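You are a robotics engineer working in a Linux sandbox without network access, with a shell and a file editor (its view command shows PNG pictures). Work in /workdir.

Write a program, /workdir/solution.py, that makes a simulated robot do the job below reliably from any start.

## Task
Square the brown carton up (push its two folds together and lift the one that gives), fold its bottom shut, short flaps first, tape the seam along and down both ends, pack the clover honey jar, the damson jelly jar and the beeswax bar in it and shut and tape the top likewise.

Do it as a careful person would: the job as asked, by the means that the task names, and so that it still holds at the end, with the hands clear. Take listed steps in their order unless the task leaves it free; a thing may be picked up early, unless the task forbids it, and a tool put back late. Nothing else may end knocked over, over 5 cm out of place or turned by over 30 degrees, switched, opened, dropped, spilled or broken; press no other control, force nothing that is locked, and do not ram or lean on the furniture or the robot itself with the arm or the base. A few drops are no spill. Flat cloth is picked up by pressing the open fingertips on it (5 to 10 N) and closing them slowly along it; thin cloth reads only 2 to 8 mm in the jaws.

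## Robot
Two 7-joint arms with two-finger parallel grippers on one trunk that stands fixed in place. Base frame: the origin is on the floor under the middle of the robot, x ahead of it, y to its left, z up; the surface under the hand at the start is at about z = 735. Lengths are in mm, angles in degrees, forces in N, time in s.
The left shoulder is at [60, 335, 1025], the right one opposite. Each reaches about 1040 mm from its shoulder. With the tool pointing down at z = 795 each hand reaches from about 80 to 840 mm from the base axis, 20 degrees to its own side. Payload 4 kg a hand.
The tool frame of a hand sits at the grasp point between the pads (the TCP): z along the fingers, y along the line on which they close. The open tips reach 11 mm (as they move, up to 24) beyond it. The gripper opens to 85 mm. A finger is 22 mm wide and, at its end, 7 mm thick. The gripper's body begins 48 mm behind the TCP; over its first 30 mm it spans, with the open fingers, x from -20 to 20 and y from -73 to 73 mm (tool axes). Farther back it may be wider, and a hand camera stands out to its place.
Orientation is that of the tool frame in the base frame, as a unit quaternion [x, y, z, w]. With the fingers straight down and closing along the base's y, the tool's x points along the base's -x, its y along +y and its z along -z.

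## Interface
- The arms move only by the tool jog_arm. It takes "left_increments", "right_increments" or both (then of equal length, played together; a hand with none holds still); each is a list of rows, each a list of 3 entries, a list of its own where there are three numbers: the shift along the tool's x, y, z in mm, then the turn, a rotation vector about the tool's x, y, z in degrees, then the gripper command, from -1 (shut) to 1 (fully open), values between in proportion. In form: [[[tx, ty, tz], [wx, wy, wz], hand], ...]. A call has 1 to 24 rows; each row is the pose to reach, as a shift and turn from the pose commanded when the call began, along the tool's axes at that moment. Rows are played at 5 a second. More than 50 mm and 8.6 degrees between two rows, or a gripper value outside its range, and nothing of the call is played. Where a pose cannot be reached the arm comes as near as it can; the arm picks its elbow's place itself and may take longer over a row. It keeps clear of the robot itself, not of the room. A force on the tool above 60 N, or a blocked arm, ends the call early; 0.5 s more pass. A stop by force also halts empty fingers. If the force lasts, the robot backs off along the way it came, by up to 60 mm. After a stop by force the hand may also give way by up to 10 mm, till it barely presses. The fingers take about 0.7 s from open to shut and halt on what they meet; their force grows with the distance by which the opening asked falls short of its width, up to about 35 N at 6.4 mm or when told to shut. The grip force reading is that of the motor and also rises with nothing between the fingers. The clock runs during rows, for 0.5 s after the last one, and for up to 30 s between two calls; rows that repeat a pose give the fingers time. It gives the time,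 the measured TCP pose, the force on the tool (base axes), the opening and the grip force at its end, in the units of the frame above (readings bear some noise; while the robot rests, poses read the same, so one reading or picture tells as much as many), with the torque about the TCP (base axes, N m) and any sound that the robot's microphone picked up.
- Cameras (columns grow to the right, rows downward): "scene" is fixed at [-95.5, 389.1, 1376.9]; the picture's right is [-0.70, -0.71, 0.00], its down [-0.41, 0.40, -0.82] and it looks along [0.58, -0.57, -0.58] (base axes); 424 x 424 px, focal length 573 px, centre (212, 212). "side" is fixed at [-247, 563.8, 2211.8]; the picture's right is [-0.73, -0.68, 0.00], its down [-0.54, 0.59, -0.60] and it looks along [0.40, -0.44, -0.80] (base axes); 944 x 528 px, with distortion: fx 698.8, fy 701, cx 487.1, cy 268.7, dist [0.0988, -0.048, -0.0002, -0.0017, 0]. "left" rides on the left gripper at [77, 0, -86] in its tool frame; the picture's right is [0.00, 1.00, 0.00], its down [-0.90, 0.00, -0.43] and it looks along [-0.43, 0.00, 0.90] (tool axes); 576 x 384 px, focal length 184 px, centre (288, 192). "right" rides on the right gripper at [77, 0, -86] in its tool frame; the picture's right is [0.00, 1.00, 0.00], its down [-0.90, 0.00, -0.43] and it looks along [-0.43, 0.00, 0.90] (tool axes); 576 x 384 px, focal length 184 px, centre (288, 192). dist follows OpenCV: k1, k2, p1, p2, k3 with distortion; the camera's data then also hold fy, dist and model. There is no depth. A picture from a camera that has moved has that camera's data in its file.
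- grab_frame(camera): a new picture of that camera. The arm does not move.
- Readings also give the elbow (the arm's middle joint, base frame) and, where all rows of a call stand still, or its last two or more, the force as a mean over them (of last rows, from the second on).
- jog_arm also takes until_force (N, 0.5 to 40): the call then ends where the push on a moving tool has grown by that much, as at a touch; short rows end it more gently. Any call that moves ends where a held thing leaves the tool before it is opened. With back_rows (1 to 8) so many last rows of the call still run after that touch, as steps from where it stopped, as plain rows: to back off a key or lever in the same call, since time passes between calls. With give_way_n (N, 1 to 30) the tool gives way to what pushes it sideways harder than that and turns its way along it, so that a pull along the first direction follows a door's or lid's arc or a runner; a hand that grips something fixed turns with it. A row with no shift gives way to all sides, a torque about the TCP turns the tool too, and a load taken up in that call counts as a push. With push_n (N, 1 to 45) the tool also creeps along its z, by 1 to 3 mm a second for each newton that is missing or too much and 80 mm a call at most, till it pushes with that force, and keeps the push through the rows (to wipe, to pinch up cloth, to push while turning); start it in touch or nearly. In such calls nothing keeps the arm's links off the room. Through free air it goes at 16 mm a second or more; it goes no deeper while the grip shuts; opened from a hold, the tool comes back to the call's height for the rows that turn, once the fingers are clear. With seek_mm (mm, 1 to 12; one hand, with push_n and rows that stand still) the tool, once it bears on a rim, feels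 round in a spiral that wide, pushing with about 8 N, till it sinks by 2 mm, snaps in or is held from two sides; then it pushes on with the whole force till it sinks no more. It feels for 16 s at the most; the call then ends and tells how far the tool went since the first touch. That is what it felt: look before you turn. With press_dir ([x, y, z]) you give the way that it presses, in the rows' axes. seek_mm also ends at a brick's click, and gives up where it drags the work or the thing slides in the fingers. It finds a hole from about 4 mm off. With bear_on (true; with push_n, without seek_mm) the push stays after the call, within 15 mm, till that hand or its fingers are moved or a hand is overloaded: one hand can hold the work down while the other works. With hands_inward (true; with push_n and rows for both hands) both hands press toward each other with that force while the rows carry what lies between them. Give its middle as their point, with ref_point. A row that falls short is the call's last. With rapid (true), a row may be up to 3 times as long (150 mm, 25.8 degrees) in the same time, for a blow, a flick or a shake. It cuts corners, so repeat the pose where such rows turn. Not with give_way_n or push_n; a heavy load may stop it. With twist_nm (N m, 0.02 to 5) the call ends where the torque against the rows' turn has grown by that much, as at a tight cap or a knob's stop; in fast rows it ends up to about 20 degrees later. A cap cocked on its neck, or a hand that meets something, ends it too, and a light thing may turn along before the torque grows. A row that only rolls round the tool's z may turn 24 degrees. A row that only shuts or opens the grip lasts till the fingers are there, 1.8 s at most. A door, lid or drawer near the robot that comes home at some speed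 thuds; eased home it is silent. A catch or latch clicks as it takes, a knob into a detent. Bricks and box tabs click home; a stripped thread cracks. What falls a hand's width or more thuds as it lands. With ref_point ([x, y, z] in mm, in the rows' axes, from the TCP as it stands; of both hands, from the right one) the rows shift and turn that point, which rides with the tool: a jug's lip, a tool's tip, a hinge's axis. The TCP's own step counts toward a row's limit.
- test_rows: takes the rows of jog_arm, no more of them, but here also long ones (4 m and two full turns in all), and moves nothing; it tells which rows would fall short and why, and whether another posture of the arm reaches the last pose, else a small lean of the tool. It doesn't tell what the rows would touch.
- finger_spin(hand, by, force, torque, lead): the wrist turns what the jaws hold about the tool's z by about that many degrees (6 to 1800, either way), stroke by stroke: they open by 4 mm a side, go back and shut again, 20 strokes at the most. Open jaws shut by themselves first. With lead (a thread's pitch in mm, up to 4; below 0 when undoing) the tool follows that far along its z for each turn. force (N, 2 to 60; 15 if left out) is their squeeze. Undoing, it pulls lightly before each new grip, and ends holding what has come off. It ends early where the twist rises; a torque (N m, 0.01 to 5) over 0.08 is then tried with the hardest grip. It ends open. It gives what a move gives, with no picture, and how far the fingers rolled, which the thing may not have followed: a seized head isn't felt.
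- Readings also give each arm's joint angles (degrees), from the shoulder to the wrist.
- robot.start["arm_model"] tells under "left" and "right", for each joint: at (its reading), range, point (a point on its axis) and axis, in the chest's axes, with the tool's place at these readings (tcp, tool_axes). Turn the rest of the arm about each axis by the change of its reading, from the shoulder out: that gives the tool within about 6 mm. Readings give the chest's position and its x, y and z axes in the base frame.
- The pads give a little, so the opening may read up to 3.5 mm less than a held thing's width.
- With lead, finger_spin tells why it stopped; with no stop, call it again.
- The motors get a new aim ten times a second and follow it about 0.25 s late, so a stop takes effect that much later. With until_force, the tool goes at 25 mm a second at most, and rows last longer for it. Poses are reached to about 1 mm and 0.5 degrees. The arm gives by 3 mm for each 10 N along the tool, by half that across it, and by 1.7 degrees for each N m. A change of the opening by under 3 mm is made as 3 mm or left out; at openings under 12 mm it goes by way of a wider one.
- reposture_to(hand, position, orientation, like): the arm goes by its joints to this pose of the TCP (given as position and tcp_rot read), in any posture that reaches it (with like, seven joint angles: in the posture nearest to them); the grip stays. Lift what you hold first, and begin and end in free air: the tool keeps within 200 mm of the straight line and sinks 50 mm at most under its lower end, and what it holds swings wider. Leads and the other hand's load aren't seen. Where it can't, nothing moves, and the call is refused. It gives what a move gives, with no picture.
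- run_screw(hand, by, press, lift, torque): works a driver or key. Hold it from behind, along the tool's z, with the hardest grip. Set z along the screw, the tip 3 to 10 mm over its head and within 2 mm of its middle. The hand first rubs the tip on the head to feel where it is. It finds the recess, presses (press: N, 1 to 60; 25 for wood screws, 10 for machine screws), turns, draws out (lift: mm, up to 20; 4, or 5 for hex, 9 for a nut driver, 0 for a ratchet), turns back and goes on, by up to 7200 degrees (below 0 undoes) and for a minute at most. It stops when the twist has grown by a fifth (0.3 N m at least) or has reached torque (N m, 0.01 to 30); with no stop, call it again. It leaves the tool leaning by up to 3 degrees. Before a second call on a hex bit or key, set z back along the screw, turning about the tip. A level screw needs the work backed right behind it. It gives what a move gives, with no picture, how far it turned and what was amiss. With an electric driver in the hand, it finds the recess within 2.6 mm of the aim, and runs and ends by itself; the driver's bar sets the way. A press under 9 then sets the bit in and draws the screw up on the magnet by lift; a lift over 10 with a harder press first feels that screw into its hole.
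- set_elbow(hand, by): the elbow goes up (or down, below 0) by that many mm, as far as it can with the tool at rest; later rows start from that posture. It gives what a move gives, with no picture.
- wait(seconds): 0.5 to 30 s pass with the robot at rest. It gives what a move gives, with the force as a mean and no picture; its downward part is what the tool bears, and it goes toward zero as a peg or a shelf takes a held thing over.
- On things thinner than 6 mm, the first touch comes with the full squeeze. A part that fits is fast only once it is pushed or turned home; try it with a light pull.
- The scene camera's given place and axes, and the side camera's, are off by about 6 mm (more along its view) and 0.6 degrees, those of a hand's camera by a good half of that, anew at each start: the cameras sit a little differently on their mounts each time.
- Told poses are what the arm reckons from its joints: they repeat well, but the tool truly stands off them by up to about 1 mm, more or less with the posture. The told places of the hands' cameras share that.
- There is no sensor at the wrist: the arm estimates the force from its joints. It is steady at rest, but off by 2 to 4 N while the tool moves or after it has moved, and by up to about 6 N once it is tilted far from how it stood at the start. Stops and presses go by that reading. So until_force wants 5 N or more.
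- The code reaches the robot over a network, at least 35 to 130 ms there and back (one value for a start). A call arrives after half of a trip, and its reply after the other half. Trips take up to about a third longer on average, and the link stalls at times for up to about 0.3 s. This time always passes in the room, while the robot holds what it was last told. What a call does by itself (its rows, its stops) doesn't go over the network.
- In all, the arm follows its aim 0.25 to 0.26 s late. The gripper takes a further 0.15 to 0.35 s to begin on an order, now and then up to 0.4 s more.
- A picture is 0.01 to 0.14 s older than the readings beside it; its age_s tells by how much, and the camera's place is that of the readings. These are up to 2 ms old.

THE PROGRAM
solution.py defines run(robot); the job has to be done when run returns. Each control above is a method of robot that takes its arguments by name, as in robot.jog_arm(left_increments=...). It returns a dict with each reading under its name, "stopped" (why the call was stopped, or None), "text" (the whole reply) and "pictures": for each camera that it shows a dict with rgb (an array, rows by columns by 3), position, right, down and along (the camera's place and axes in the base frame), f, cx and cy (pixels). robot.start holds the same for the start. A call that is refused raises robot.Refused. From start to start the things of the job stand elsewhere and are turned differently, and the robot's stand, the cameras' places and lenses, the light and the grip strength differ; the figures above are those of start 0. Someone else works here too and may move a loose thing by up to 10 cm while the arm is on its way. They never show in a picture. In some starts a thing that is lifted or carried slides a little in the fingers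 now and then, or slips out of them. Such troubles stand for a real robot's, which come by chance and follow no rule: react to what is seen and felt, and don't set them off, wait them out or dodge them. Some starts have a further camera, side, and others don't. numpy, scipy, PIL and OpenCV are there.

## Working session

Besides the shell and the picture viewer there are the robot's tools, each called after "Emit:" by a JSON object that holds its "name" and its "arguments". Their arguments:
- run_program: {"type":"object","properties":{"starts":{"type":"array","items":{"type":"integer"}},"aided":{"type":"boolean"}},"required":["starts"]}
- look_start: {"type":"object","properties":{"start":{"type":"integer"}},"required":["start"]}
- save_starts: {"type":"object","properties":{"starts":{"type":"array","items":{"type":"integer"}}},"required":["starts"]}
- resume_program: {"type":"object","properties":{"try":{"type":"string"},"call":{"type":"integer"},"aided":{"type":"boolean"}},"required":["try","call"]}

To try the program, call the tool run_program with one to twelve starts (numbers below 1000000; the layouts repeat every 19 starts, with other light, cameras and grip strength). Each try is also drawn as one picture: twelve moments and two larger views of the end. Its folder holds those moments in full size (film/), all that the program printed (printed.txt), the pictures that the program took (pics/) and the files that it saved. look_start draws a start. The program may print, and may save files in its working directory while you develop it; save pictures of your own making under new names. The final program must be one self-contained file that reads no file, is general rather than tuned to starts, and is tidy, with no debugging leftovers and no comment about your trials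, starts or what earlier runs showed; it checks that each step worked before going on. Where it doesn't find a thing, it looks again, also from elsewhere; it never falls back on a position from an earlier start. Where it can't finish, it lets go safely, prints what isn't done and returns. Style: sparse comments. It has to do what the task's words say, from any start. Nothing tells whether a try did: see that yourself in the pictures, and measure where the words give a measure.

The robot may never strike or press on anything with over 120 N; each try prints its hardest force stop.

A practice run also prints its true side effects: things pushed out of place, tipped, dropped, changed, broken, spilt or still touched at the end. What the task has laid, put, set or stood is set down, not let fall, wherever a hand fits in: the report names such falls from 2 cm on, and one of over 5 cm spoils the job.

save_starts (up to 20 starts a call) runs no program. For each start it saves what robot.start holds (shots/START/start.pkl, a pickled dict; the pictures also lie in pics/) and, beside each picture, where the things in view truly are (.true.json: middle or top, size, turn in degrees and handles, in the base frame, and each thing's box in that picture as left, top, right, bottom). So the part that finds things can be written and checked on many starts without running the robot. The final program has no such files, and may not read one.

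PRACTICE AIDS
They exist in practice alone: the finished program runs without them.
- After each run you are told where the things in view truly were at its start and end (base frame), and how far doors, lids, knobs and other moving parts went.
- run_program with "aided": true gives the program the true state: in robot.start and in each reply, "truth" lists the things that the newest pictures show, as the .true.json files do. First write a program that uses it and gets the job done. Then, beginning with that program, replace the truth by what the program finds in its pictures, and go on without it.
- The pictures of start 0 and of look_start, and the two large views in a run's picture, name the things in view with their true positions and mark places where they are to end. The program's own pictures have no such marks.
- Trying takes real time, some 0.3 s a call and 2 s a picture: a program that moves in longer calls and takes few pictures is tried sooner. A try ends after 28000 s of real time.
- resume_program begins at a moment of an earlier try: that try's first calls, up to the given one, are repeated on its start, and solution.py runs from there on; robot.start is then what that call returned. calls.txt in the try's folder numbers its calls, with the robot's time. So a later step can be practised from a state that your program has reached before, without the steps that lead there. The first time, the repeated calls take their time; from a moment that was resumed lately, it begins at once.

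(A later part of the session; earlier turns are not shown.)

Emit:
{"name": "run_program", "arguments": {"starts": [39,40,41,42,43,44,45,46,47,48,49,50], "aided": true}}

```text
start 39: the program ran to its end; ended at 1013 s after 490 calls; force stops 0; side effects: none; picture: runs/065_start39/film.png
truly, at the start (base frame, mm): brown carton middle [350.0, 59.0, 737.0], turned -59.0 degrees; clover honey jar middle [514.0, 164.0, 768.0], turned -23.0 degrees; brown carton inside top [311.0, 36.0, 813.0], turned -59.0 degrees; damson jelly jar middle [458.0, 269.0, 768.0], turned 63.0 degrees; beeswax bar middle [298.0, 303.0, 747.0], turned 15.0 degrees; brown carton back wall middle [427.0, -70.0, 746.0], turned to 178.0 degrees (shut 90.0, open 0.0); brown carton back bottom flap middle [351.0, -116.0, 746.0], turned to 0.0 degrees (shut 90.0, open 0.0); brown carton back top flap middle [503.0, -24.0, 746.0], turned to 0.0 degrees (shut 90.0, open 0.0); brown carton front bottom flap middle [273.0, 13.0, 737.0], turned to 0.0 degrees (shut 90.0, open 0.0); brown carton left wall middle [331.0, 89.0, 743.0], turned to 2.0 degrees (shut 90.0, open 0.0); brown carton left bottom flap middle [259.0, 45.0, 743.0], turned to 0.0 degrees (shut 90.0, open 0.0); brown carton right top flap middle [518.0, -56.0, 739.0], turned to -0.0 degrees (shut 90.0, open 0.0); brown carton front top flap middle [426.0, 104.0, 737.0], turned to 0.0 degrees (shut 90.0, open 0.0); brown carton left top flap middle [404.0, 133.0, 743.0], turned to 0.0 degrees (shut 90.0, open 0.0); carton leaflet middle [736.0, -140.0, 868.0], turned -97.0 degrees
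truly, at the end (base frame, mm): brown carton middle [515.0, -174.0, 787.0], turned -67.0 degrees; clover honey jar middle [415.0, -135.0, 775.0], turned -14.0 degrees; brown carton inside top [445.0, -204.0, 743.0], turned -67.0 degrees; damson jelly jar middle [475.0, -277.0, 775.0], turned 71.0 degrees; beeswax bar middle [446.0, -207.0, 754.0], turned 113.0 degrees; brown carton right top flap middle [473.0, -275.0, 834.0], turned to 90.0 degrees (shut 90.0, open 0.0); red tape gun middle [406.0, -430.0, 764.0], turned 19.0 degrees; brown carton right wall middle [490.0, -310.0, 787.0], turned to 87.5 degrees (shut 90.0, open 0.0); brown carton back top flap middle [412.0, -225.0, 838.0], turned to 90.3 degrees (shut 90.0, open 0.0); brown carton left top flap middle [419.0, -138.0, 834.0], turned to 90.0 degrees (shut 90.0, open 0.0); brown carton front top flap middle [480.0, -189.0, 838.0], turned to 90.3 degrees (shut 90.0, open 0.0); brown carton left wall middle [402.0, -104.0, 787.0], turned to 87.5 degrees (shut 90.0, open 0.0); brown carton back wall middle [377.0, -240.0, 787.0], turned to 92.5 degrees (shut 90.0, open 0.0); brown carton back bottom flap middle [412.0, -225.0, 737.0], turned to 90.0 degrees (shut 90.0, open 0.0); brown carton left bottom flap middle [419.0, -138.0, 740.0], turned to 89.7 degrees (shut 90.0, open 0.0); brown carton front bottom flap middle [480.0, -189.0, 737.0], turned to 90.0 degrees (shut 90.0, open 0.0)
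truly, parts that move: brown carton back wall turns from 90 (shut) to 0 (open) degrees: 178 at the start, 47.1 to 178 on the way, 92.5 at the end; brown carton back bottom flap turns from 90 (shut) to 0 (open) degrees: 0 at the start, 0 to 90.3 on the way, 90 at the end; brown carton back top flap turns from 90 (shut) to 0 (open) degrees: 0 at the start, 0 to 90.3 on the way, 90.3 at the end; brown carton front bottom flap turns from 90 (shut) to 0 (open) degrees: 0 at the start, 0 to 90.3 on the way, 90 at the end; brown carton left wall turns from 90 (shut) to 0 (open) degrees: 2 at the start, 2 to 132.9 on the way, 87.5 at the end; brown carton left bottom flap turns from 90 (shut) to 0 (open) degrees: 0 at the start, 0 to 149.6 on the way, 89.7 at the end; brown carton right top flap turns from 90 (shut) to 0 (open) degrees: -0 at the start, -0 to 111.1 on the way, 90 at the end; brown carton front top flap turns from 90 (shut) to 0 (open) degrees: 0 at the start, 0 to 90.9 on the way, 90.3 at the end
Trouble at "pack the clover honey jar": stopped in row 5 (left hand): the held thing left the tool; the commanded pose is now the measured one
Done.
real 1382

start 40: the program ran to its end; ended at 1345 s after 672 calls; force stops 0; side effects: none; picture: runs/065_start40/film.png
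truly, at the start (base frame, mm): brown carton middle [393.0, -129.0, 737.0], turned -93.0 degrees; clover honey jar middle [236.0, -46.0, 768.0], turned 11.0 degrees; brown carton inside top [348.0, -126.0, 813.0], turned -93.0 degrees; damson jelly jar middle [311.0, 73.0, 768.0], turned 42.0 degrees; beeswax bar middle [600.0, 133.0, 747.0], turned 35.0 degrees; brown carton back top flap middle [473.0, -284.0, 746.0], turned to 0.0 degrees (shut 90.0, open 0.0); carton leaflet middle [692.0, -204.0, 868.0], turned -105.0 degrees; brown carton back wall middle [384.0, -279.0, 746.0], turned to 178.0 degrees (shut 90.0, open 0.0); brown carton front top flap middle [481.0, -134.0, 737.0], turned to 0.0 degrees (shut 90.0, open 0.0); brown carton left top flap middle [479.0, -99.0, 743.0], turned to 0.0 degrees (shut 90.0, open 0.0); brown carton left wall middle [395.0, -94.0, 743.0], turned to 2.0 degrees (shut 90.0, open 0.0); brown carton back bottom flap middle [296.0, -274.0, 746.0], turned to 0.0 degrees (shut 90.0, open 0.0); brown carton front bottom flap middle [304.0, -124.0, 737.0], turned to 0.0 degrees (shut 90.0, open 0.0); brown carton left bottom flap middle [310.0, -89.0, 743.0], turned to 0.0 degrees (shut 90.0, open 0.0); red tape gun middle [493.0, -567.0, 764.0], turned 4.0 degrees
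truly, at the end (base frame, mm): brown carton middle [488.0, -176.0, 787.0], turned -67.0 degrees; clover honey jar middle [390.0, -140.0, 775.0], turned 19.0 degrees; brown carton inside top [417.0, -206.0, 743.0], turned -67.0 degrees; damson jelly jar middle [452.0, -281.0, 775.0], turned 50.0 degrees; beeswax bar middle [420.0, -210.0, 754.0], turned 113.0 degrees; brown carton right top flap middle [446.0, -277.0, 834.0], turned to 90.0 degrees (shut 90.0, open 0.0); brown carton right wall middle [463.0, -312.0, 787.0], turned to 87.5 degrees (shut 90.0, open 0.0); red tape gun middle [494.0, -567.0, 764.0], turned 5.0 degrees; brown carton back top flap middle [384.0, -227.0, 838.0], turned to 90.3 degrees (shut 90.0, open 0.0); brown carton front top flap middle [453.0, -191.0, 838.0], turned to 90.3 degrees (shut 90.0, open 0.0); brown carton left top flap middle [391.0, -141.0, 834.0], turned to 90.0 degrees (shut 90.0, open 0.0); brown carton left wall middle [374.0, -106.0, 787.0], turned to 87.5 degrees (shut 90.0, open 0.0); brown carton back wall middle [349.0, -242.0, 787.0], turned to 92.5 degrees (shut 90.0, open 0.0); brown carton back bottom flap middle [384.0, -227.0, 737.0], turned to 90.0 degrees (shut 90.0, open 0.0); carton leaflet middle [693.0, -201.0, 868.0], turned -105.0 degrees; brown carton left bottom flap middle [391.0, -141.0, 740.0], turned to 89.7 degrees (shut 90.0, open 0.0)
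truly, parts that move: brown carton back top flap turns from 90 (shut) to 0 (open) degrees: 0 at the start, -0.4 to 90.3 on the way, 90.3 at the end; brown carton back wall turns from 90 (shut) to 0 (open) degrees: 178 at the start, 48.2 to 178 on the way, 92.5 at the end; brown carton front top flap turns from 90 (shut) to 0 (open) degrees: 0 at the start, 0 to 90.9 on the way, 90.3 at the end; brown carton left top flap turns from 90 (shut) to 0 (open) degrees: 0 at the start, 0 to 110.6 on the way, 90 at the end; brown carton left wall turns from 90 (shut) to 0 (open) degrees: 2 at the start, 2 to 131.8 on the way, 87.5 at the end; brown carton back bottom flap turns from 90 (shut) to 0 (open) degrees: 0 at the start, 0 to 90.4 on the way, 90 at the end; brown carton front bottom flap turns from 90 (shut) to 0 (open) degrees: 0 at the start, 0 to 90.4 on the way, 90 at the end; brown carton left bottom flap turns from 90 (shut) to 0 (open) degrees: 0 at the start, -0.3 to 148.7 on the way, 89.7 at the end
drop ([542.0, -474.0, 822.0], 109.0, 88)
Trouble at "tape the bottom": test drop
Trouble at "tape the top": stopped in row 7 (right hand): the held thing left the tool; the commanded pose is now the measured one
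Trouble at "tape the top": the tape is not on all the way
Done.
real 1846

start 41: the program ran to its end; ended at 1185 s after 566 calls; force stops 0; side effects: none; picture: runs/065_start41/film.png
truly, at the start (base frame, mm): brown carton middle [399.0, -126.0, 737.0], turned -100.0 degrees; clover honey jar middle [320.0, 67.0, 768.0], turned -147.0 degrees; brown carton inside top [355.0, -117.0, 813.0], turned -100.0 degrees; damson jelly jar middle [464.0, 112.0, 768.0], turned -32.0 degrees; beeswax bar middle [608.0, 82.0, 747.0], turned 107.0 degrees; brown carton back top flap middle [459.0, -289.0, 746.0], turned to 0.0 degrees (shut 90.0, open 0.0); brown carton back wall middle [372.0, -273.0, 746.0], turned to 178.0 degrees (shut 90.0, open 0.0); brown carton front top flap middle [486.0, -142.0, 737.0], turned to 0.0 degrees (shut 90.0, open 0.0); brown carton back bottom flap middle [285.0, -257.0, 746.0], turned to 0.0 degrees (shut 90.0, open 0.0); brown carton left top flap middle [489.0, -106.0, 743.0], turned to 0.0 degrees (shut 90.0, open 0.0); carton leaflet middle [723.0, -201.0, 868.0], turned -85.0 degrees; brown carton left wall middle [405.0, -91.0, 743.0], turned to 2.0 degrees (shut 90.0, open 0.0); red tape gun middle [548.0, -518.0, 764.0], turned 3.0 degrees; brown carton front bottom flap middle [312.0, -109.0, 737.0], turned to 0.0 degrees (shut 90.0, open 0.0); brown carton left bottom flap middle [322.0, -76.0, 743.0], turned to 0.0 degrees (shut 90.0, open 0.0)
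truly, at the end (base frame, mm): brown carton middle [514.0, -171.0, 787.0], turned -67.0 degrees; clover honey jar middle [414.0, -135.0, 775.0], turned -138.0 degrees; brown carton inside top [443.0, -201.0, 743.0], turned -67.0 degrees; damson jelly jar middle [477.0, -276.0, 775.0], turned -23.0 degrees; beeswax bar middle [446.0, -205.0, 754.0], turned 113.0 degrees; brown carton right top flap middle [472.0, -271.0, 834.0], turned to 90.0 degrees (shut 90.0, open 0.0); red tape gun middle [548.0, -518.0, 764.0], turned 3.0 degrees; brown carton right wall middle [488.0, -305.0, 787.0], turned to 88.7 degrees (shut 90.0, open 0.0); brown carton back top flap middle [409.0, -220.0, 838.0], turned to 90.3 degrees (shut 90.0, open 0.0); brown carton left top flap middle [415.0, -135.0, 834.0], turned to 90.0 degrees (shut 90.0, open 0.0); brown carton front top flap middle [479.0, -186.0, 838.0], turned to 90.3 degrees (shut 90.0, open 0.0); brown carton left wall middle [399.0, -100.0, 787.0], turned to 88.7 degrees (shut 90.0, open 0.0); brown carton back wall middle [374.0, -235.0, 787.0], turned to 91.3 degrees (shut 90.0, open 0.0); brown carton back bottom flap middle [409.0, -220.0, 737.0], turned to 90.0 degrees (shut 90.0, open 0.0); brown carton left bottom flap middle [415.0, -135.0, 740.0], turned to 89.7 degrees (shut 90.0, open 0.0); brown carton front bottom flap middle [479.0, -186.0, 737.0], turned to 90.0 degrees (shut 90.0, open 0.0)
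truly, parts that move: brown carton back top flap turns from 90 (shut) to 0 (open) degrees: 0 at the start, -0.1 to 90.3 on the way, 90.3 at the end; brown carton back wall turns from 90 (shut) to 0 (open) degrees: 178 at the start, 45.4 to 178 on the way, 91.3 at the end; brown carton front top flap turns from 90 (shut) to 0 (open) degrees: 0 at the start, 0 to 91.2 on the way, 90.3 at the end; brown carton back bottom flap turns from 90 (shut) to 0 (open) degrees: 0 at the start, 0 to 90.3 on the way, 90 at the end; brown carton left top flap turns from 90 (shut) to 0 (open) degrees: 0 at the start, 0 to 110.9 on the way, 90 at the end; brown carton left wall turns from 90 (shut) to 0 (open) degrees: 2 at the start, 2 to 134.6 on the way, 88.7 at the end; brown carton front bottom flap turns from 90 (shut) to 0 (open) degrees: 0 at the start, 0 to 90.3 on the way, 90 at the end; brown carton left bottom flap turns from 90 (shut) to 0 (open) degrees: 0 at the start, 0 to 149.5 on the way, 89.7 at the end
drop ([536.0, -443.0, 822.0], 111.0, 90)
Trouble at "tape the top": test drop
Done.
real 1546

start 42: the program ran to its end; ended at 1001 s after 494 calls; force stops 0; side effects: none; picture: runs/065_start42/film.png
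truly, at the start (base frame, mm): brown carton middle [368.0, -175.0, 737.0], turned -92.0 degrees; clover honey jar middle [254.0, 26.0, 768.0], turned -52.0 degrees; brown carton inside top [324.0, -174.0, 813.0], turned -92.0 degrees; damson jelly jar middle [498.0, 52.0, 768.0], turned -81.0 degrees; beeswax bar middle [360.0, 75.0, 747.0], turned 131.0 degrees; brown carton back top flap middle [452.0, -328.0, 746.0], turned to 0.0 degrees (shut 90.0, open 0.0); brown carton right top flap middle [447.0, -363.0, 739.0], turned to -0.0 degrees (shut 90.0, open 0.0); brown carton back wall middle [363.0, -325.0, 746.0], turned to 178.0 degrees (shut 90.0, open 0.0); brown carton right wall middle [362.0, -361.0, 739.0], turned to 2.0 degrees (shut 90.0, open 0.0); red tape gun middle [394.0, -581.0, 764.0], turned 23.0 degrees; brown carton right bottom flap middle [277.0, -357.0, 739.0], turned to -0.0 degrees (shut 90.0, open 0.0); brown carton back bottom flap middle [274.0, -322.0, 746.0], turned to 0.0 degrees (shut 90.0, open 0.0); carton leaflet middle [711.0, -269.0, 868.0], turned -88.0 degrees; brown carton front top flap middle [457.0, -179.0, 737.0], turned to 0.0 degrees (shut 90.0, open 0.0); brown carton left top flap middle [454.0, -143.0, 743.0], turned to 0.0 degrees (shut 90.0, open 0.0); brown carton left wall middle [370.0, -140.0, 743.0], turned to 2.0 degrees (shut 90.0, open 0.0)
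truly, at the end (base frame, mm): brown carton middle [517.0, -174.0, 787.0], turned -67.0 degrees; clover honey jar middle [418.0, -134.0, 775.0], turned -44.0 degrees; brown carton inside top [446.0, -203.0, 743.0], turned -67.0 degrees; damson jelly jar middle [476.0, -275.0, 775.0], turned -73.0 degrees; brown carton right top flap middle [474.0, -275.0, 834.0], turned to 90.0 degrees (shut 90.0, open 0.0); brown carton right wall middle [490.0, -309.0, 787.0], turned to 87.5 degrees (shut 90.0, open 0.0); red tape gun middle [394.0, -580.0, 764.0], turned 23.0 degrees; brown carton back top flap middle [413.0, -224.0, 838.0], turned to 90.3 degrees (shut 90.0, open 0.0); brown carton left top flap middle [420.0, -138.0, 834.0], turned to 90.0 degrees (shut 90.0, open 0.0); brown carton front top flap middle [481.0, -188.0, 838.0], turned to 90.3 degrees (shut 90.0, open 0.0); brown carton left wall middle [404.0, -103.0, 787.0], turned to 87.5 degrees (shut 90.0, open 0.0); brown carton back wall middle [377.0, -239.0, 787.0], turned to 92.5 degrees (shut 90.0, open 0.0); brown carton right bottom flap middle [474.0, -275.0, 740.0], turned to 89.7 degrees (shut 90.0, open 0.0); carton leaflet middle [711.0, -269.0, 868.0], turned -88.0 degrees; brown carton back bottom flap middle [413.0, -224.0, 737.0], turned to 90.0 degrees (shut 90.0, open 0.0); brown carton left bottom flap middle [420.0, -138.0, 740.0], turned to 89.7 degrees (shut 90.0, open 0.0)
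truly, parts that move: brown carton back top flap turns from 90 (shut) to 0 (open) degrees: 0 at the start, -0.1 to 90.3 on the way, 90.3 at the end; brown carton right top flap turns from 90 (shut) to 0 (open) degrees: -0 at the start, -0 to 110.7 on the way, 90 at the end; brown carton back wall turns from 90 (shut) to 0 (open) degrees: 178 at the start, 47.8 to 178 on the way, 92.5 at the end; brown carton right wall turns from 90 (shut) to 0 (open) degrees: 2 at the start, 2 to 132.2 on the way, 87.5 at the end; brown carton right bottom flap turns from 90 (shut) to 0 (open) degrees: -0 at the start, -0.4 to 149 on the way, 89.7 at the end; brown carton back bottom flap turns from 90 (shut) to 0 (open) degrees: 0 at the start, -0.1 to 90.4 on the way, 90 at the end; brown carton front top flap turns from 90 (shut) to 0 (open) degrees: 0 at the start, 0 to 90.9 on the way, 90.3 at the end; brown carton left top flap turns from 90 (shut) to 0 (open) degrees: 0 at the start, 0 to 111.5 on the way, 90 at the end
Done.
real 1304

start 43: the program ran to its end; ended at 1023 s after 501 calls; force stops 0; side effects: none; picture: runs/065_start43/film.png
truly, at the start (base frame, mm): brown carton middle [497.0, -128.0, 737.0], turned -84.0 degrees; clover honey jar middle [581.0, 99.0, 768.0], turned -84.0 degrees; brown carton inside top [453.0, -133.0, 813.0], turned -84.0 degrees; damson jelly jar middle [664.0, 55.0, 768.0], turned 117.0 degrees; beeswax bar middle [481.0, 190.0, 747.0], turned 5.0 degrees; brown carton back wall middle [514.0, -277.0, 746.0], turned to 178.0 degrees (shut 90.0, open 0.0); brown carton back bottom flap middle [425.0, -287.0, 746.0], turned to 0.0 degrees (shut 90.0, open 0.0); brown carton right bottom flap middle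 [433.0, -321.0, 739.0], turned to -0.0 degrees (shut 90.0, open 0.0); brown carton right wall middle [518.0, -312.0, 739.0], turned to 2.0 degrees (shut 90.0, open 0.0); brown carton back top flap middle [602.0, -267.0, 746.0], turned to 0.0 degrees (shut 90.0, open 0.0); brown carton right top flap middle [602.0, -303.0, 739.0], turned to -0.0 degrees (shut 90.0, open 0.0); brown carton front bottom flap middle [409.0, -138.0, 737.0], turned to 0.0 degrees (shut 90.0, open 0.0); brown carton left bottom flap middle [409.0, -102.0, 743.0], turned to 0.0 degrees (shut 90.0, open 0.0); brown carton left wall middle [494.0, -93.0, 743.0], turned to 2.0 degrees (shut 90.0, open 0.0); brown carton front top flap middle [586.0, -118.0, 737.0], turned to 0.0 degrees (shut 90.0, open 0.0); brown carton left top flap middle [578.0, -84.0, 743.0], turned to 0.0 degrees (shut 90.0, open 0.0)
truly, at the end (base frame, mm): brown carton middle [527.0, -175.0, 787.0], turned -66.0 degrees; clover honey jar middle [426.0, -136.0, 775.0], turned 32.0 degrees; brown carton inside top [457.0, -206.0, 743.0], turned -66.0 degrees; damson jelly jar middle [487.0, -274.0, 775.0], turned 124.0 degrees; beeswax bar middle [457.0, -207.0, 754.0], turned -66.0 degrees; brown carton right top flap middle [487.0, -275.0, 834.0], turned to 89.9 degrees (shut 90.0, open 0.0); red tape gun middle [519.0, -519.0, 764.0], turned -4.0 degrees; brown carton right wall middle [503.0, -310.0, 787.0], turned to 89.2 degrees (shut 90.0, open 0.0); brown carton back top flap middle [422.0, -224.0, 838.0], turned to 90.3 degrees (shut 90.0, open 0.0); brown carton left top flap middle [427.0, -140.0, 834.0], turned to 89.9 degrees (shut 90.0, open 0.0); brown carton front top flap middle [492.0, -191.0,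 838.0], turned to 90.1 degrees (shut 90.0, open 0.0); brown carton left wall middle [411.0, -105.0, 787.0], turned to 89.2 degrees (shut 90.0, open 0.0); brown carton back wall middle [387.0, -240.0, 787.0], turned to 90.8 degrees (shut 90.0, open 0.0); brown carton right bottom flap middle [487.0, -275.0, 740.0], turned to 89.7 degrees (shut 90.0, open 0.0); brown carton back bottom flap middle [422.0, -224.0, 737.0], turned to 90.0 degrees (shut 90.0, open 0.0); brown carton left bottom flap middle [427.0, -140.0, 740.0], turned to 89.7 degrees (shut 90.0, open 0.0)
truly, parts that move: brown carton back wall turns from 90 (shut) to 0 (open) degrees: 178 at the start, 45.5 to 178 on the way, 90.8 at the end; brown carton back bottom flap turns from 90 (shut) to 0 (open) degrees: 0 at the start, 0 to 90.3 on the way, 90 at the end; brown carton right bottom flap turns from 90 (shut) to 0 (open) degrees: -0 at the start, -0 to 148.7 on the way, 89.7 at the end; brown carton right wall turns from 90 (shut) to 0 (open) degrees: 2 at the start, 2 to 134.5 on the way, 89.2 at the end; brown carton back top flap turns from 90 (shut) to 0 (open) degrees: 0 at the start, -0.6 to 90.3 on the way, 90.3 at the end; brown carton right top flap turns from 90 (shut) to 0 (open) degrees: -0 at the start, -0 to 110.2 on the way, 89.9 at the end; brown carton front bottom flap turns from 90 (shut) to 0 (open) degrees: 0 at the start, 0 to 90.3 on the way, 90 at the end; brown carton left bottom flap turns from 90 (shut) to 0 (open) degrees: 0 at the start, 0 to 149 on the way, 89.7 at the end
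Trouble at "tape the top": stopped in row 18 (right hand): the held thing left the tool; the commanded pose is now the measured one
Done.
real 1387

start 44: the program ran to its end; ended at 927 s after 431 calls; force stops 0; side effects: none; picture: runs/065_start44/film.png
truly, at the start (base frame, mm): brown carton middle [392.0, 60.0, 737.0], turned -90.0 degrees; clover honey jar middle [414.0, 227.0, 768.0], turned 62.0 degrees; brown carton inside top [347.0, 60.0, 813.0], turned -90.0 degrees; damson jelly jar middle [560.0, 214.0, 768.0], turned 101.0 degrees; beeswax bar middle [678.0, 147.0, 747.0], turned -32.0 degrees; brown carton back wall middle [391.0, -90.0, 746.0], turned to 178.0 degrees (shut 90.0, open 0.0); brown carton back bottom flap middle [302.0, -90.0, 746.0], turned to 0.0 degrees (shut 90.0, open 0.0); brown carton right wall middle [391.0, -126.0, 739.0], turned to 2.0 degrees (shut 90.0, open 0.0); brown carton back top flap middle [480.0, -91.0, 746.0], turned to 0.0 degrees (shut 90.0, open 0.0); brown carton left wall middle [392.0, 95.0, 743.0], turned to 2.0 degrees (shut 90.0, open 0.0); brown carton right bottom flap middle [306.0, -125.0, 739.0], turned to -0.0 degrees (shut 90.0, open 0.0); brown carton front bottom flap middle [303.0, 60.0, 737.0], turned to 0.0 degrees (shut 90.0, open 0.0); brown carton left bottom flap middle [307.0, 95.0, 743.0], turned to 0.0 degrees (shut 90.0, open 0.0); brown carton right top flap middle [476.0, -126.0, 739.0], turned to -0.0 degrees (shut 90.0, open 0.0); brown carton front top flap middle [481.0, 59.0, 737.0], turned to 0.0 degrees (shut 90.0, open 0.0); brown carton left top flap middle [477.0, 94.0, 743.0], turned to 0.0 degrees (shut 90.0, open 0.0)
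truly, at the end (base frame, mm): brown carton middle [515.0, -174.0, 787.0], turned -67.0 degrees; clover honey jar middle [414.0, -137.0, 775.0], turned 68.0 degrees; brown carton inside top [444.0, -204.0, 743.0], turned -67.0 degrees; damson jelly jar middle [475.0, -279.0, 775.0], turned 109.0 degrees; beeswax bar middle [444.0, -207.0, 754.0], turned -67.0 degrees; brown carton right top flap middle [473.0, -275.0, 834.0], turned to 90.0 degrees (shut 90.0, open 0.0); brown carton right wall middle [489.0, -310.0, 787.0], turned to 87.5 degrees (shut 90.0, open 0.0); red tape gun middle [562.0, -498.0, 764.0], turned 14.0 degrees; brown carton back top flap middle [411.0, -225.0, 838.0], turned to 90.3 degrees (shut 90.0, open 0.0); brown carton left top flap middle [418.0, -138.0, 834.0], turned to 90.0 degrees (shut 90.0, open 0.0); brown carton front top flap middle [480.0, -189.0, 838.0], turned to 90.3 degrees (shut 90.0, open 0.0); brown carton left wall middle [402.0, -104.0, 787.0], turned to 87.5 degrees (shut 90.0, open 0.0); brown carton back wall middle [376.0, -240.0, 787.0], turned to 92.5 degrees (shut 90.0, open 0.0); brown carton right bottom flap middle [473.0, -275.0, 740.0], turned to 89.7 degrees (shut 90.0, open 0.0); brown carton back bottom flap middle [411.0, -225.0, 737.0], turned to 90.0 degrees (shut 90.0, open 0.0); brown carton left bottom flap middle [418.0, -138.0, 740.0], turned to 89.7 degrees (shut 90.0, open 0.0)
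truly, parts that move: brown carton back wall turns from 90 (shut) to 0 (open) degrees: 178 at the start, 47.4 to 178 on the way, 92.5 at the end; brown carton back bottom flap turns from 90 (shut) to 0 (open) degrees: 0 at the start, 0 to 90.3 on the way, 90 at the end; brown carton right wall turns from 90 (shut) to 0 (open) degrees: 2 at the start, 2 to 132.6 on the way, 87.5 at the end; brown carton back top flap turns from 90 (shut) to 0 (open) degrees: 0 at the start, -0.3 to 90.3 on the way, 90.3 at the end; brown carton left wall turns from 90 (shut) to 0 (open) degrees: 2 at the start, 2 to 132.6 on the way, 87.5 at the end; brown carton right bottom flap turns from 90 (shut) to 0 (open) degrees: -0 at the start, -0 to 148.5 on the way, 89.7 at the end; brown carton front bottom flap turns from 90 (shut) to 0 (open) degrees: 0 at the start, 0 to 90.3 on the way, 90 at the end; brown carton left bottom flap turns from 90 (shut) to 0 (open) degrees: 0 at the start, 0 to 149.5 on the way, 89.7 at the end
Done.
real 1269

start 45: the program ran to its end; ended at 1129 s after 561 calls; force stops 0; side effects: none; picture: runs/065_start45/film.png
truly, at the start (base frame, mm): brown carton middle [412.0, -151.0, 737.0], turned -90.0 degrees; clover honey jar middle [482.0, 173.0, 768.0], turned -95.0 degrees; brown carton inside top [367.0, -151.0, 813.0], turned -90.0 degrees; damson jelly jar middle [558.0, 68.0, 768.0], turned 1.0 degrees; beeswax bar middle [346.0, 61.0, 747.0], turned 84.0 degrees; brown carton back top flap middle [500.0, -302.0, 746.0], turned to 0.0 degrees (shut 90.0, open 0.0); brown carton back wall middle [411.0, -301.0, 746.0], turned to 178.0 degrees (shut 90.0, open 0.0); brown carton right top flap middle [495.0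, -337.0, 739.0], turned to -0.0 degrees (shut 90.0, open 0.0); brown carton front top flap middle [501.0, -152.0, 737.0], turned to 0.0 degrees (shut 90.0, open 0.0); brown carton right wall middle [411.0, -336.0, 739.0], turned to 2.0 degrees (shut 90.0, open 0.0); brown carton left top flap middle [497.0, -117.0, 743.0], turned to 0.0 degrees (shut 90.0, open 0.0); brown carton left wall middle [412.0, -116.0, 743.0], turned to 2.0 degrees (shut 90.0, open 0.0); brown carton back bottom flap middle [322.0, -300.0, 746.0], turned to 0.0 degrees (shut 90.0, open 0.0); carton leaflet middle [759.0, -200.0, 868.0], turned -90.0 degrees; brown carton right bottom flap middle [326.0, -336.0, 739.0], turned to -0.0 degrees (shut 90.0, open 0.0); brown carton front bottom flap middle [323.0, -150.0, 737.0], turned to 0.0 degrees (shut 90.0, open 0.0)
truly, at the end (base frame, mm): brown carton middle [515.0, -175.0, 787.0], turned -67.0 degrees; brown carton inside top [445.0, -204.0, 743.0], turned -67.0 degrees; damson jelly jar middle [475.0, -280.0, 775.0], turned 8.0 degrees; beeswax bar middle [445.0, -208.0, 754.0], turned 112.0 degrees; brown carton right top flap middle [473.0, -276.0, 834.0], turned to 90.0 degrees (shut 90.0, open 0.0); red tape gun middle [445.0, -513.0, 764.0], turned 5.0 degrees; brown carton right wall middle [489.0, -311.0, 787.0], turned to 87.5 degrees (shut 90.0, open 0.0); brown carton back top flap middle [411.0, -225.0, 838.0], turned to 90.3 degrees (shut 90.0, open 0.0); brown carton left top flap middle [419.0, -139.0, 834.0], turned to 90.0 degrees (shut 90.0, open 0.0); brown carton front top flap middle [480.0, -189.0, 838.0], turned to 90.3 degrees (shut 90.0, open 0.0); brown carton left wall middle [403.0, -104.0, 787.0], turned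 to 87.5 degrees (shut 90.0, open 0.0); brown carton back wall middle [376.0, -240.0, 787.0], turned to 92.5 degrees (shut 90.0, open 0.0); brown carton back bottom flap middle [411.0, -225.0, 737.0], turned to 90.0 degrees (shut 90.0, open 0.0); brown carton left bottom flap middle [419.0, -139.0, 740.0], turned to 89.7 degrees (shut 90.0, open 0.0); brown carton front bottom flap middle [480.0, -189.0, 737.0], turned to 90.0 degrees (shut 90.0, open 0.0)
truly, parts that move: brown carton back top flap turns from 90 (shut) to 0 (open) degrees: 0 at the start, -0.3 to 90.3 on the way, 90.3 at the end; brown carton back wall turns from 90 (shut) to 0 (open) degrees: 178 at the start, 47.5 to 178 on the way, 92.5 at the end; brown carton right top flap turns from 90 (shut) to 0 (open) degrees: -0 at the start, -0 to 111.8 on the way, 90 at the end; brown carton front top flap turns from 90 (shut) to 0 (open) degrees: 0 at the start, 0 to 90.9 on the way, 90.3 at the end; brown carton right wall turns from 90 (shut) to 0 (open) degrees: 2 at the start, 2 to 132.5 on the way, 87.5 at the end; brown carton left top flap turns from 90 (shut) to 0 (open) degrees: 0 at the start, 0 to 111.3 on the way, 90 at the end; brown carton left wall turns from 90 (shut) to 0 (open) degrees: 2 at the start, 2 to 132.5 on the way, 87.5 at the end; brown carton back bottom flap turns from 90 (shut) to 0 (open) degrees: 0 at the start, 0 to 90.3 on the way, 90 at the end
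drop ([496.0, -466.0, 823.0], 122.0, 88)
Trouble at "tape the top": test drop
Done.
real 1492

start 46: the program ran to its end; ended at 950 s after 450 calls; force stops 0; side effects: none; picture: runs/065_start46/film.png
truly, at the start (base frame, mm): brown carton middle [345.0, -27.0, 737.0], turned -76.0 degrees; clover honey jar middle [443.0, 163.0, 768.0], turned -12.0 degrees; brown carton inside top [302.0, -38.0, 813.0], turned -76.0 degrees; damson jelly jar middle [595.0, -20.0, 768.0], turned -171.0 degrees; beeswax bar middle [561.0, 97.0, 747.0], turned 168.0 degrees; brown carton back top flap middle [468.0, -151.0, 746.0], turned to 0.0 degrees (shut 90.0, open 0.0); brown carton right wall middle [390.0, -207.0, 739.0], turned to 2.0 degrees (shut 90.0, open 0.0); brown carton back wall middle [382.0, -172.0, 746.0], turned to 178.0 degrees (shut 90.0, open 0.0); brown carton right bottom flap middle [308.0, -227.0, 739.0], turned to -0.0 degrees (shut 90.0, open 0.0); brown carton back bottom flap middle [295.0, -194.0, 746.0], turned to 0.0 degrees (shut 90.0, open 0.0); carton leaflet middle [748.0, -127.0, 868.0], turned -92.0 degrees; brown carton front top flap middle [431.0, -5.0, 737.0], turned to 0.0 degrees (shut 90.0, open 0.0); brown carton left top flap middle [419.0, 28.0, 743.0], turned to 0.0 degrees (shut 90.0, open 0.0); brown carton left wall middle [337.0, 7.0, 743.0], turned to 2.0 degrees (shut 90.0, open 0.0); red tape gun middle [568.0, -547.0, 764.0], turned 5.0 degrees; brown carton front bottom flap middle [259.0, -48.0, 737.0], turned to 0.0 degrees (shut 90.0, open 0.0)
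truly, at the end (base frame, mm): brown carton middle [515.0, -174.0, 787.0], turned -66.0 degrees; clover honey jar middle [413.0, -136.0, 775.0], turned -3.0 degrees; brown carton inside top [445.0, -206.0, 743.0], turned -66.0 degrees; damson jelly jar middle [477.0, -275.0, 775.0], turned -162.0 degrees; beeswax bar middle [445.0, -207.0, 754.0], turned 114.0 degrees; brown carton right top flap middle [475.0, -275.0, 834.0], turned to 90.0 degrees (shut 90.0, open 0.0); brown carton right wall middle [491.0, -309.0, 787.0], turned to 88.7 degrees (shut 90.0, open 0.0); red tape gun middle [569.0, -546.0, 764.0], turned 5.0 degrees; brown carton back top flap middle [411.0, -224.0, 838.0], turned to 90.3 degrees (shut 90.0, open 0.0); brown carton left top flap middle [416.0, -139.0, 834.0], turned to 90.0 degrees (shut 90.0, open 0.0); brown carton front top flap middle [480.0, -190.0, 838.0], turned to 90.3 degrees (shut 90.0, open 0.0); brown carton left wall middle [400.0, -105.0, 787.0], turned to 88.7 degrees (shut 90.0, open 0.0); brown carton back wall middle [376.0, -240.0, 787.0], turned to 91.3 degrees (shut 90.0, open 0.0); brown carton back bottom flap middle [411.0, -224.0, 737.0], turned to 90.0 degrees (shut 90.0, open 0.0); brown carton left bottom flap middle [416.0, -139.0, 740.0], turned to 89.7 degrees (shut 90.0, open 0.0); brown carton front bottom flap middle [480.0, -190.0, 737.0], turned to 90.0 degrees (shut 90.0, open 0.0)
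truly, parts that move: brown carton back top flap turns from 90 (shut) to 0 (open) degrees: 0 at the start, -0.3 to 90.3 on the way, 90.3 at the end; brown carton right wall turns from 90 (shut) to 0 (open) degrees: 2 at the start, 2 to 134.5 on the way, 88.7 at the end; brown carton back wall turns from 90 (shut) to 0 (open) degrees: 178 at the start, 45.5 to 178 on the way, 91.3 at the end; brown carton right bottom flap turns from 90 (shut) to 0 (open) degrees: -0 at the start, -0 to 149.6 on the way, 89.7 at the end; brown carton back bottom flap turns from 90 (shut) to 0 (open) degrees: 0 at the start, 0 to 90.4 on the way, 90 at the end; brown carton front top flap turns from 90 (shut) to 0 (open) degrees: 0 at the start, 0 to 91.2 on the way, 90.3 at the end; brown carton left top flap turns from 90 (shut) to 0 (open) degrees: 0 at the start, 0 to 111.2 on the way, 90 at the end; brown carton left wall turns from 90 (shut) to 0 (open) degrees: 2 at the start, 2 to 134.5 on the way, 88.7 at the end
Done.
real 1309

start 47: the program ran to its end; ended at 995 s after 521 calls; force stops 0; side effects: none; picture: runs/065_start47/film.png
truly, at the start (base frame, mm): brown carton middle [388.0, -250.0, 737.0], turned -56.0 degrees; clover honey jar middle [478.0, -9.0, 768.0], turned 118.0 degrees; brown carton inside top [352.0, -276.0, 813.0], turned -56.0 degrees; damson jelly jar middle [334.0, -8.0, 768.0], turned 57.0 degrees; beeswax bar middle [634.0, 49.0, 747.0], turned -162.0 degrees; red tape gun middle [472.0, -614.0, 764.0], turned -11.0 degrees; brown carton right bottom flap middle [423.0, -451.0, 739.0], turned to -0.0 degrees (shut 90.0, open 0.0); brown carton right top flap middle [563.0, -355.0, 739.0], turned to -0.0 degrees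 (shut 90.0, open 0.0); brown carton back wall middle [473.0, -374.0, 746.0], turned to 178.0 degrees (shut 90.0, open 0.0); brown carton back bottom flap middle [400.0, -424.0, 746.0], turned to 0.0 degrees (shut 90.0, open 0.0); brown carton back top flap middle [547.0, -324.0, 746.0], turned to 0.0 degrees (shut 90.0, open 0.0); carton leaflet middle [784.0, -342.0, 868.0], turned -91.0 degrees; brown carton left top flap middle [439.0, -173.0, 743.0], turned to 0.0 degrees (shut 90.0, open 0.0); brown carton front bottom flap middle [315.0, -301.0, 737.0], turned to 0.0 degrees (shut 90.0, open 0.0); brown carton front top flap middle [462.0, -200.0, 737.0], turned to 0.0 degrees (shut 90.0, open 0.0); brown carton left wall middle [369.0, -221.0, 743.0], turned to 2.0 degrees (shut 90.0, open 0.0)
truly, at the end (base frame, mm): brown carton middle [515.0, -174.0, 787.0], turned -67.0 degrees; clover honey jar middle [414.0, -135.0, 775.0], turned 126.0 degrees; brown carton inside top [444.0, -204.0, 743.0], turned -67.0 degrees; damson jelly jar middle [476.0, -278.0, 775.0], turned 66.0 degrees; beeswax bar middle [580.0, 115.0, 747.0], turned -160.0 degrees; brown carton right top flap middle [489.0, -308.0, 872.0], turned to 0.5 degrees (shut 90.0, open 0.0); brown carton left top flap middle [401.0, -103.0, 872.0], turned to -0.0 degrees (shut 90.0, open 0.0); brown carton back top flap middle [376.0, -238.0, 876.0], turned to 1.0 degrees (shut 90.0, open 0.0); brown carton right wall middle [489.0, -309.0, 787.0], turned to 88.3 degrees (shut 90.0, open 0.0); red tape gun middle [472.0, -615.0, 764.0], turned -11.0 degrees; brown carton front top flap middle [515.0, -174.0, 876.0], turned to 0.4 degrees (shut 90.0, open 0.0); brown carton left wall middle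 [401.0, -103.0, 787.0], turned to 88.3 degrees (shut 90.0, open 0.0); brown carton back wall middle [375.0, -238.0, 787.0], turned to 91.7 degrees (shut 90.0, open 0.0); brown carton right bottom flap middle [473.0, -274.0, 741.0], turned to 90.0 degrees (shut 90.0, open 0.0); carton leaflet middle [784.0, -342.0, 868.0], turned -91.0 degrees; brown carton back bottom flap middle [410.0, -223.0, 737.0], turned to 90.3 degrees (shut 90.0, open 0.0)
truly, parts that move: brown carton right bottom flap turns from 90 (shut) to 0 (open) degrees: -0 at the start, -0 to 149.4 on the way, 90 at the end; brown carton right top flap turns from 90 (shut) to 0 (open) degrees: -0 at the start, -0 to 0.5 on the way, 0.5 at the end; brown carton back wall turns from 90 (shut) to 0 (open) degrees: 178 at the start, 46 to 178 on the way, 91.7 at the end; brown carton back bottom flap turns from 90 (shut) to 0 (open) degrees: 0 at the start, 0 to 90.4 on the way, 90.3 at the end; brown carton back top flap turns from 90 (shut) to 0 (open) degrees: 0 at the start, -0.3 to 1.1 on the way, 1 at the end; brown carton left top flap turns from 90 (shut) to 0 (open) degrees: 0 at the start, 0 to 0 on the way, -0 at the end; brown carton front bottom flap turns from 90 (shut) to 0 (open) degrees: 0 at the start, 0 to 90.4 on the way, 90.3 at the end; brown carton front top flap turns from 90 (shut) to 0 (open) degrees: 0 at the start, 0 to 1.7 on the way, 0.4 at the end
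drop ([516.0, -456.0, 822.0], 118.0, 90)
Trouble at "tape the bottom": test drop
Trouble at "pack the beeswax bar": the left hand is out of reach
Trouble at "pack the beeswax bar": the left hand is out of reach
Trouble at "pack the beeswax bar": the left hand is out of reach
Not done: pack the beeswax bar, fold the top, tape the top
real 1210

start 48: the program ran to its end; ended at 924 s after 446 calls; force stops 0; side effects: none; picture: runs/065_start48/film.png
truly, at the start (base frame, mm): brown carton middle [417.0, -99.0, 737.0], turned -63.0 degrees; clover honey jar middle [469.0, 111.0, 768.0], turned 164.0 degrees; brown carton inside top [378.0, -119.0, 813.0], turned -63.0 degrees; damson jelly jar middle [293.0, 125.0, 768.0], turned 174.0 degrees; beeswax bar middle [527.0, 252.0, 747.0], turned 30.0 degrees; brown carton back wall middle [486.0, -232.0, 746.0], turned to 178.0 degrees (shut 90.0, open 0.0); brown carton back bottom flap middle [406.0, -273.0, 746.0], turned to 0.0 degrees (shut 90.0, open 0.0); brown carton back top flap middle [565.0, -192.0, 746.0], turned to 0.0 degrees (shut 90.0, open 0.0); brown carton front bottom flap middle [338.0, -139.0, 737.0], turned to 0.0 degrees (shut 90.0, open 0.0); red tape gun middle [511.0, -469.0, 764.0], turned 3.0 degrees; brown carton left wall middle [401.0, -68.0, 743.0], turned to 2.0 degrees (shut 90.0, open 0.0); brown carton front top flap middle [496.0, -58.0, 737.0], turned to 0.0 degrees (shut 90.0, open 0.0); brown carton left bottom flap middle [326.0, -106.0, 743.0], turned to 0.0 degrees (shut 90.0, open 0.0); brown carton left top flap middle [477.0, -29.0, 743.0], turned to 0.0 degrees (shut 90.0, open 0.0); carton leaflet middle [759.0, -150.0, 868.0], turned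 -90.0 degrees
truly, at the end (base frame, mm): brown carton middle [515.0, -175.0, 787.0], turned -67.0 degrees; clover honey jar middle [414.0, -136.0, 775.0], turned 173.0 degrees; brown carton inside top [445.0, -205.0, 743.0], turned -67.0 degrees; damson jelly jar middle [477.0, -279.0, 775.0], turned -164.0 degrees; beeswax bar middle [445.0, -207.0, 754.0], turned 113.0 degrees; brown carton right top flap middle [474.0, -275.0, 834.0], turned to 90.0 degrees (shut 90.0, open 0.0); red tape gun middle [511.0, -469.0, 764.0], turned 3.0 degrees; brown carton right wall middle [490.0, -310.0, 787.0], turned to 88.0 degrees (shut 90.0, open 0.0); brown carton back top flap middle [411.0, -225.0, 838.0], turned to 90.3 degrees (shut 90.0, open 0.0); brown carton left top flap middle [418.0, -139.0, 834.0], turned to 90.0 degrees (shut 90.0, open 0.0); brown carton front top flap middle [480.0, -190.0, 838.0], turned to 90.3 degrees (shut 90.0, open 0.0); brown carton left wall middle [401.0, -105.0, 787.0], turned to 88.0 degrees (shut 90.0, open 0.0); brown carton back wall middle [376.0, -240.0, 787.0], turned to 92.0 degrees (shut 90.0, open 0.0); brown carton back bottom flap middle [411.0, -225.0, 737.0], turned to 90.0 degrees (shut 90.0, open 0.0); brown carton left bottom flap middle [418.0, -139.0, 740.0], turned to 89.7 degrees (shut 90.0, open 0.0); brown carton front bottom flap middle [480.0, -190.0, 737.0], turned to 90.0 degrees (shut 90.0, open 0.0)
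truly, parts that move: brown carton back wall turns from 90 (shut) to 0 (open) degrees: 178 at the start, 45.9 to 178 on the way, 92 at the end; brown carton back bottom flap turns from 90 (shut) to 0 (open) degrees: 0 at the start, 0 to 90.4 on the way, 90 at the end; brown carton back top flap turns from 90 (shut) to 0 (open) degrees: 0 at the start, 0 to 90.3 on the way, 90.3 at the end; brown carton front bottom flap turns from 90 (shut) to 0 (open) degrees: 0 at the start, 0 to 90.3 on the way, 90 at the end; brown carton left wall turns from 90 (shut) to 0 (open) degrees: 2 at the start, 2 to 134.1 on the way, 88 at the end; brown carton front top flap turns from 90 (shut) to 0 (open) degrees: 0 at the start, 0 to 91 on the way, 90.3 at the end; brown carton left bottom flap turns from 90 (shut) to 0 (open) degrees: 0 at the start, 0 to 149.6 on the way, 89.7 at the end; brown carton left top flap turns from 90 (shut) to 0 (open) degrees: 0 at the start, 0 to 111.4 on the way, 90 at the end
Done.
real 1306

start 49: the program ran to its end; ended at 1098 s after 549 calls; force stops 0; side effects: none; picture: runs/065_start49/film.png
truly, at the start (base frame, mm): brown carton middle [480.0, -205.0, 737.0], turned -90.0 degrees; clover honey jar middle [343.0, 15.0, 768.0], turned 177.0 degrees; brown carton inside top [435.0, -205.0, 813.0], turned -90.0 degrees; damson jelly jar middle [483.0, 87.0, 768.0], turned 68.0 degrees; beeswax bar middle [649.0, 0.0, 747.0], turned 41.0 degrees; brown carton back top flap middle [569.0, -355.0, 746.0], turned to 0.0 degrees (shut 90.0, open 0.0); brown carton back wall middle [480.0, -355.0, 746.0], turned to 178.0 degrees (shut 90.0, open 0.0); brown carton right top flap middle [565.0, -390.0, 739.0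], turned to -0.0 degrees (shut 90.0, open 0.0); brown carton right wall middle [480.0, -390.0, 739.0], turned to 2.0 degrees (shut 90.0, open 0.0); brown carton front top flap middle [569.0, -205.0, 737.0], turned to 0.0 degrees (shut 90.0, open 0.0); brown carton left top flap middle [565.0, -170.0, 743.0], turned to 0.0 degrees (shut 90.0, open 0.0); brown carton back bottom flap middle [391.0, -355.0, 746.0], turned to 0.0 degrees (shut 90.0, open 0.0); brown carton left wall middle [480.0, -170.0, 743.0], turned to 2.0 degrees (shut 90.0, open 0.0); brown carton right bottom flap middle [395.0, -390.0, 739.0], turned to -0.0 degrees (shut 90.0, open 0.0); carton leaflet middle [809.0, -300.0, 868.0], turned -90.0 degrees; brown carton front bottom flap middle [391.0, -205.0, 737.0], turned to 0.0 degrees (shut 90.0, open 0.0)
truly, at the end (base frame, mm): brown carton middle [516.0, -174.0, 787.0], turned -67.0 degrees; clover honey jar middle [416.0, -137.0, 775.0], turned -175.0 degrees; brown carton inside top [445.0, -204.0, 743.0], turned -67.0 degrees; damson jelly jar middle [477.0, -278.0, 775.0], turned 77.0 degrees; beeswax bar middle [449.0, -209.0, 754.0], turned -67.0 degrees; brown carton right top flap middle [474.0, -275.0, 834.0], turned to 90.0 degrees (shut 90.0, open 0.0); brown carton right wall middle [491.0, -310.0, 787.0], turned to 87.5 degrees (shut 90.0, open 0.0); brown carton back top flap middle [412.0, -225.0, 838.0], turned to 90.3 degrees (shut 90.0, open 0.0); red tape gun middle [430.0, -633.0, 764.0], turned -11.0 degrees; brown carton left top flap middle [419.0, -139.0, 834.0], turned to 90.0 degrees (shut 90.0, open 0.0); brown carton front top flap middle [481.0, -189.0, 838.0], turned to 90.3 degrees (shut 90.0, open 0.0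); brown carton left wall middle [402.0, -105.0, 787.0], turned to 87.5 degrees (shut 90.0, open 0.0); brown carton back wall middle [377.0, -240.0, 787.0], turned to 92.5 degrees (shut 90.0, open 0.0); brown carton back bottom flap middle [412.0, -225.0, 737.0], turned to 90.0 degrees (shut 90.0, open 0.0); brown carton left bottom flap middle [419.0, -139.0, 740.0], turned to 89.7 degrees (shut 90.0, open 0.0); brown carton front bottom flap middle [481.0, -189.0, 737.0], turned to 90.0 degrees (shut 90.0, open 0.0)
truly, parts that move: brown carton back top flap turns from 90 (shut) to 0 (open) degrees: 0 at the start, -0.1 to 90.3 on the way, 90.3 at the end; brown carton back wall turns from 90 (shut) to 0 (open) degrees: 178 at the start, 47.3 to 178 on the way, 92.5 at the end; brown carton right top flap turns from 90 (shut) to 0 (open) degrees: -0 at the start, -0 to 111.3 on the way, 90 at the end; brown carton right wall turns from 90 (shut) to 0 (open) degrees: 2 at the start, 2 to 132.7 on the way, 87.5 at the end; brown carton front top flap turns from 90 (shut) to 0 (open) degrees: 0 at the start, 0 to 90.9 on the way, 90.3 at the end; brown carton left top flap turns from 90 (shut) to 0 (open) degrees: 0 at the start, 0 to 111.1 on the way, 90 at the end; brown carton back bottom flap turns from 90 (shut) to 0 (open) degrees: 0 at the start, 0 to 90.3 on the way, 90 at the end; brown carton left wall turns from 90 (shut) to 0 (open) degrees: 2 at the start, 2 to 132.7 on the way, 87.5 at the end
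drop ([549.0, -461.0, 822.0], 108.0, 90)
Trouble at "tape the bottom": test drop
Done.
real 1432

start 50: the program ran to its end; ended at 1316 s after 645 calls; force stops 0; side effects: none; picture: runs/065_start50/film.png
truly, at the start (base frame, mm): brown carton middle [343.0, 0.0, 737.0], turned -69.0 degrees; clover honey jar middle [313.0, 308.0, 768.0], turned 173.0 degrees; brown carton inside top [302.0, -17.0, 813.0], turned -69.0 degrees; damson jelly jar middle [414.0, 241.0, 768.0], turned -74.0 degrees; beeswax bar middle [520.0, 132.0, 747.0], turned 82.0 degrees; brown carton left wall middle [331.0, 32.0, 743.0], turned to 2.0 degrees (shut 90.0, open 0.0); brown carton left top flap middle [410.0, 63.0, 743.0], turned to 0.0 degrees (shut 90.0, open 0.0); brown carton front top flap middle [426.0, 31.0, 737.0], turned to 0.0 degrees (shut 90.0, open 0.0); brown carton back wall middle [397.0, -140.0, 746.0], turned to 178.0 degrees (shut 90.0, open 0.0); brown carton left bottom flap middle [252.0, 2.0, 743.0], turned to 0.0 degrees (shut 90.0, open 0.0); brown carton back top flap middle [480.0, -108.0, 746.0], turned to 0.0 degrees (shut 90.0, open 0.0); brown carton front bottom flap middle [261.0, -32.0, 737.0], turned to 0.0 degrees (shut 90.0, open 0.0); brown carton back bottom flap middle [314.0, -172.0, 746.0], turned to 0.0 degrees (shut 90.0, open 0.0); brown carton right top flap middle [489.0, -143.0, 739.0], turned to -0.0 degrees (shut 90.0, open 0.0); carton leaflet middle [684.0, -97.0, 868.0], turned -92.0 degrees
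truly, at the end (base frame, mm): brown carton middle [520.0, -181.0, 787.0], turned -66.0 degrees; clover honey jar middle [419.0, -145.0, 775.0], turned 179.0 degrees; brown carton inside top [450.0, -213.0, 743.0], turned -66.0 degrees; damson jelly jar middle [484.0, -286.0, 775.0], turned -60.0 degrees; beeswax bar middle [452.0, -216.0, 754.0], turned 115.0 degrees; brown carton right top flap middle [481.0, -283.0, 834.0], turned to 90.0 degrees (shut 90.0, open 0.0); red tape gun middle [509.0, -448.0, 764.0], turned 25.0 degrees; brown carton right wall middle [498.0, -317.0, 787.0], turned to 87.5 degrees (shut 90.0, open 0.0); brown carton back top flap middle [418.0, -234.0, 838.0], turned to 90.3 degrees (shut 90.0, open 0.0); brown carton front top flap middle [485.0, -197.0, 838.0], turned to 90.3 degrees (shut 90.0, open 0.0); brown carton left top flap middle [422.0, -148.0, 834.0], turned to 90.0 degrees (shut 90.0, open 0.0); brown carton back wall middle [383.0, -250.0, 787.0], turned to 92.5 degrees (shut 90.0, open 0.0); brown carton left wall middle [405.0, -114.0, 787.0], turned to 87.5 degrees (shut 90.0, open 0.0); carton leaflet middle [686.0, -96.0, 868.0], turned -92.0 degrees; brown carton back bottom flap middle [418.0, -234.0, 737.0], turned to 90.0 degrees (shut 90.0, open 0.0); brown carton front bottom flap middle [485.0, -197.0, 737.0], turned to 90.0 degrees (shut 90.0, open 0.0)
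truly, parts that move: brown carton left wall turns from 90 (shut) to 0 (open) degrees: 2 at the start, 2 to 133.3 on the way, 87.5 at the end; brown carton left top flap turns from 90 (shut) to 0 (open) degrees: 0 at the start, 0 to 111.5 on the way, 90 at the end; brown carton front top flap turns from 90 (shut) to 0 (open) degrees: 0 at the start, 0 to 90.9 on the way, 90.3 at the end; brown carton back wall turns from 90 (shut) to 0 (open) degrees: 178 at the start, 46.7 to 178 on the way, 92.5 at the end; brown carton left bottom flap turns from 90 (shut) to 0 (open) degrees: 0 at the start, 0 to 148.3 on the way, 89.7 at the end; brown carton back top flap turns from 90 (shut) to 0 (open) degrees: 0 at the start, 0 to 90.3 on the way, 90.3 at the end; brown carton front bottom flap turns from 90 (shut) to 0 (open) degrees: 0 at the start, 0 to 90.3 on the way, 90 at the end; brown carton back bottom flap turns from 90 (shut) to 0 (open) degrees: 0 at the start, 0 to 90.3 on the way, 90 at the end
Trouble at "tape the bottom": stopped in row 1 (right hand): the held thing left the tool; the commanded pose is now the measured one
Trouble at "pack the beeswax bar": stopped in row 4 (left hand): the held thing left the tool; the commanded pose is now the measured one
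Trouble at "pack the beeswax bar": stopped in row 9 (left hand): the held thing left the tool; the commanded pose is now the measured one
Trouble at "tape the top": the tape is not on all the way
Trouble at "tape the top": the tape is not on all the way
Done.
real 1921
```

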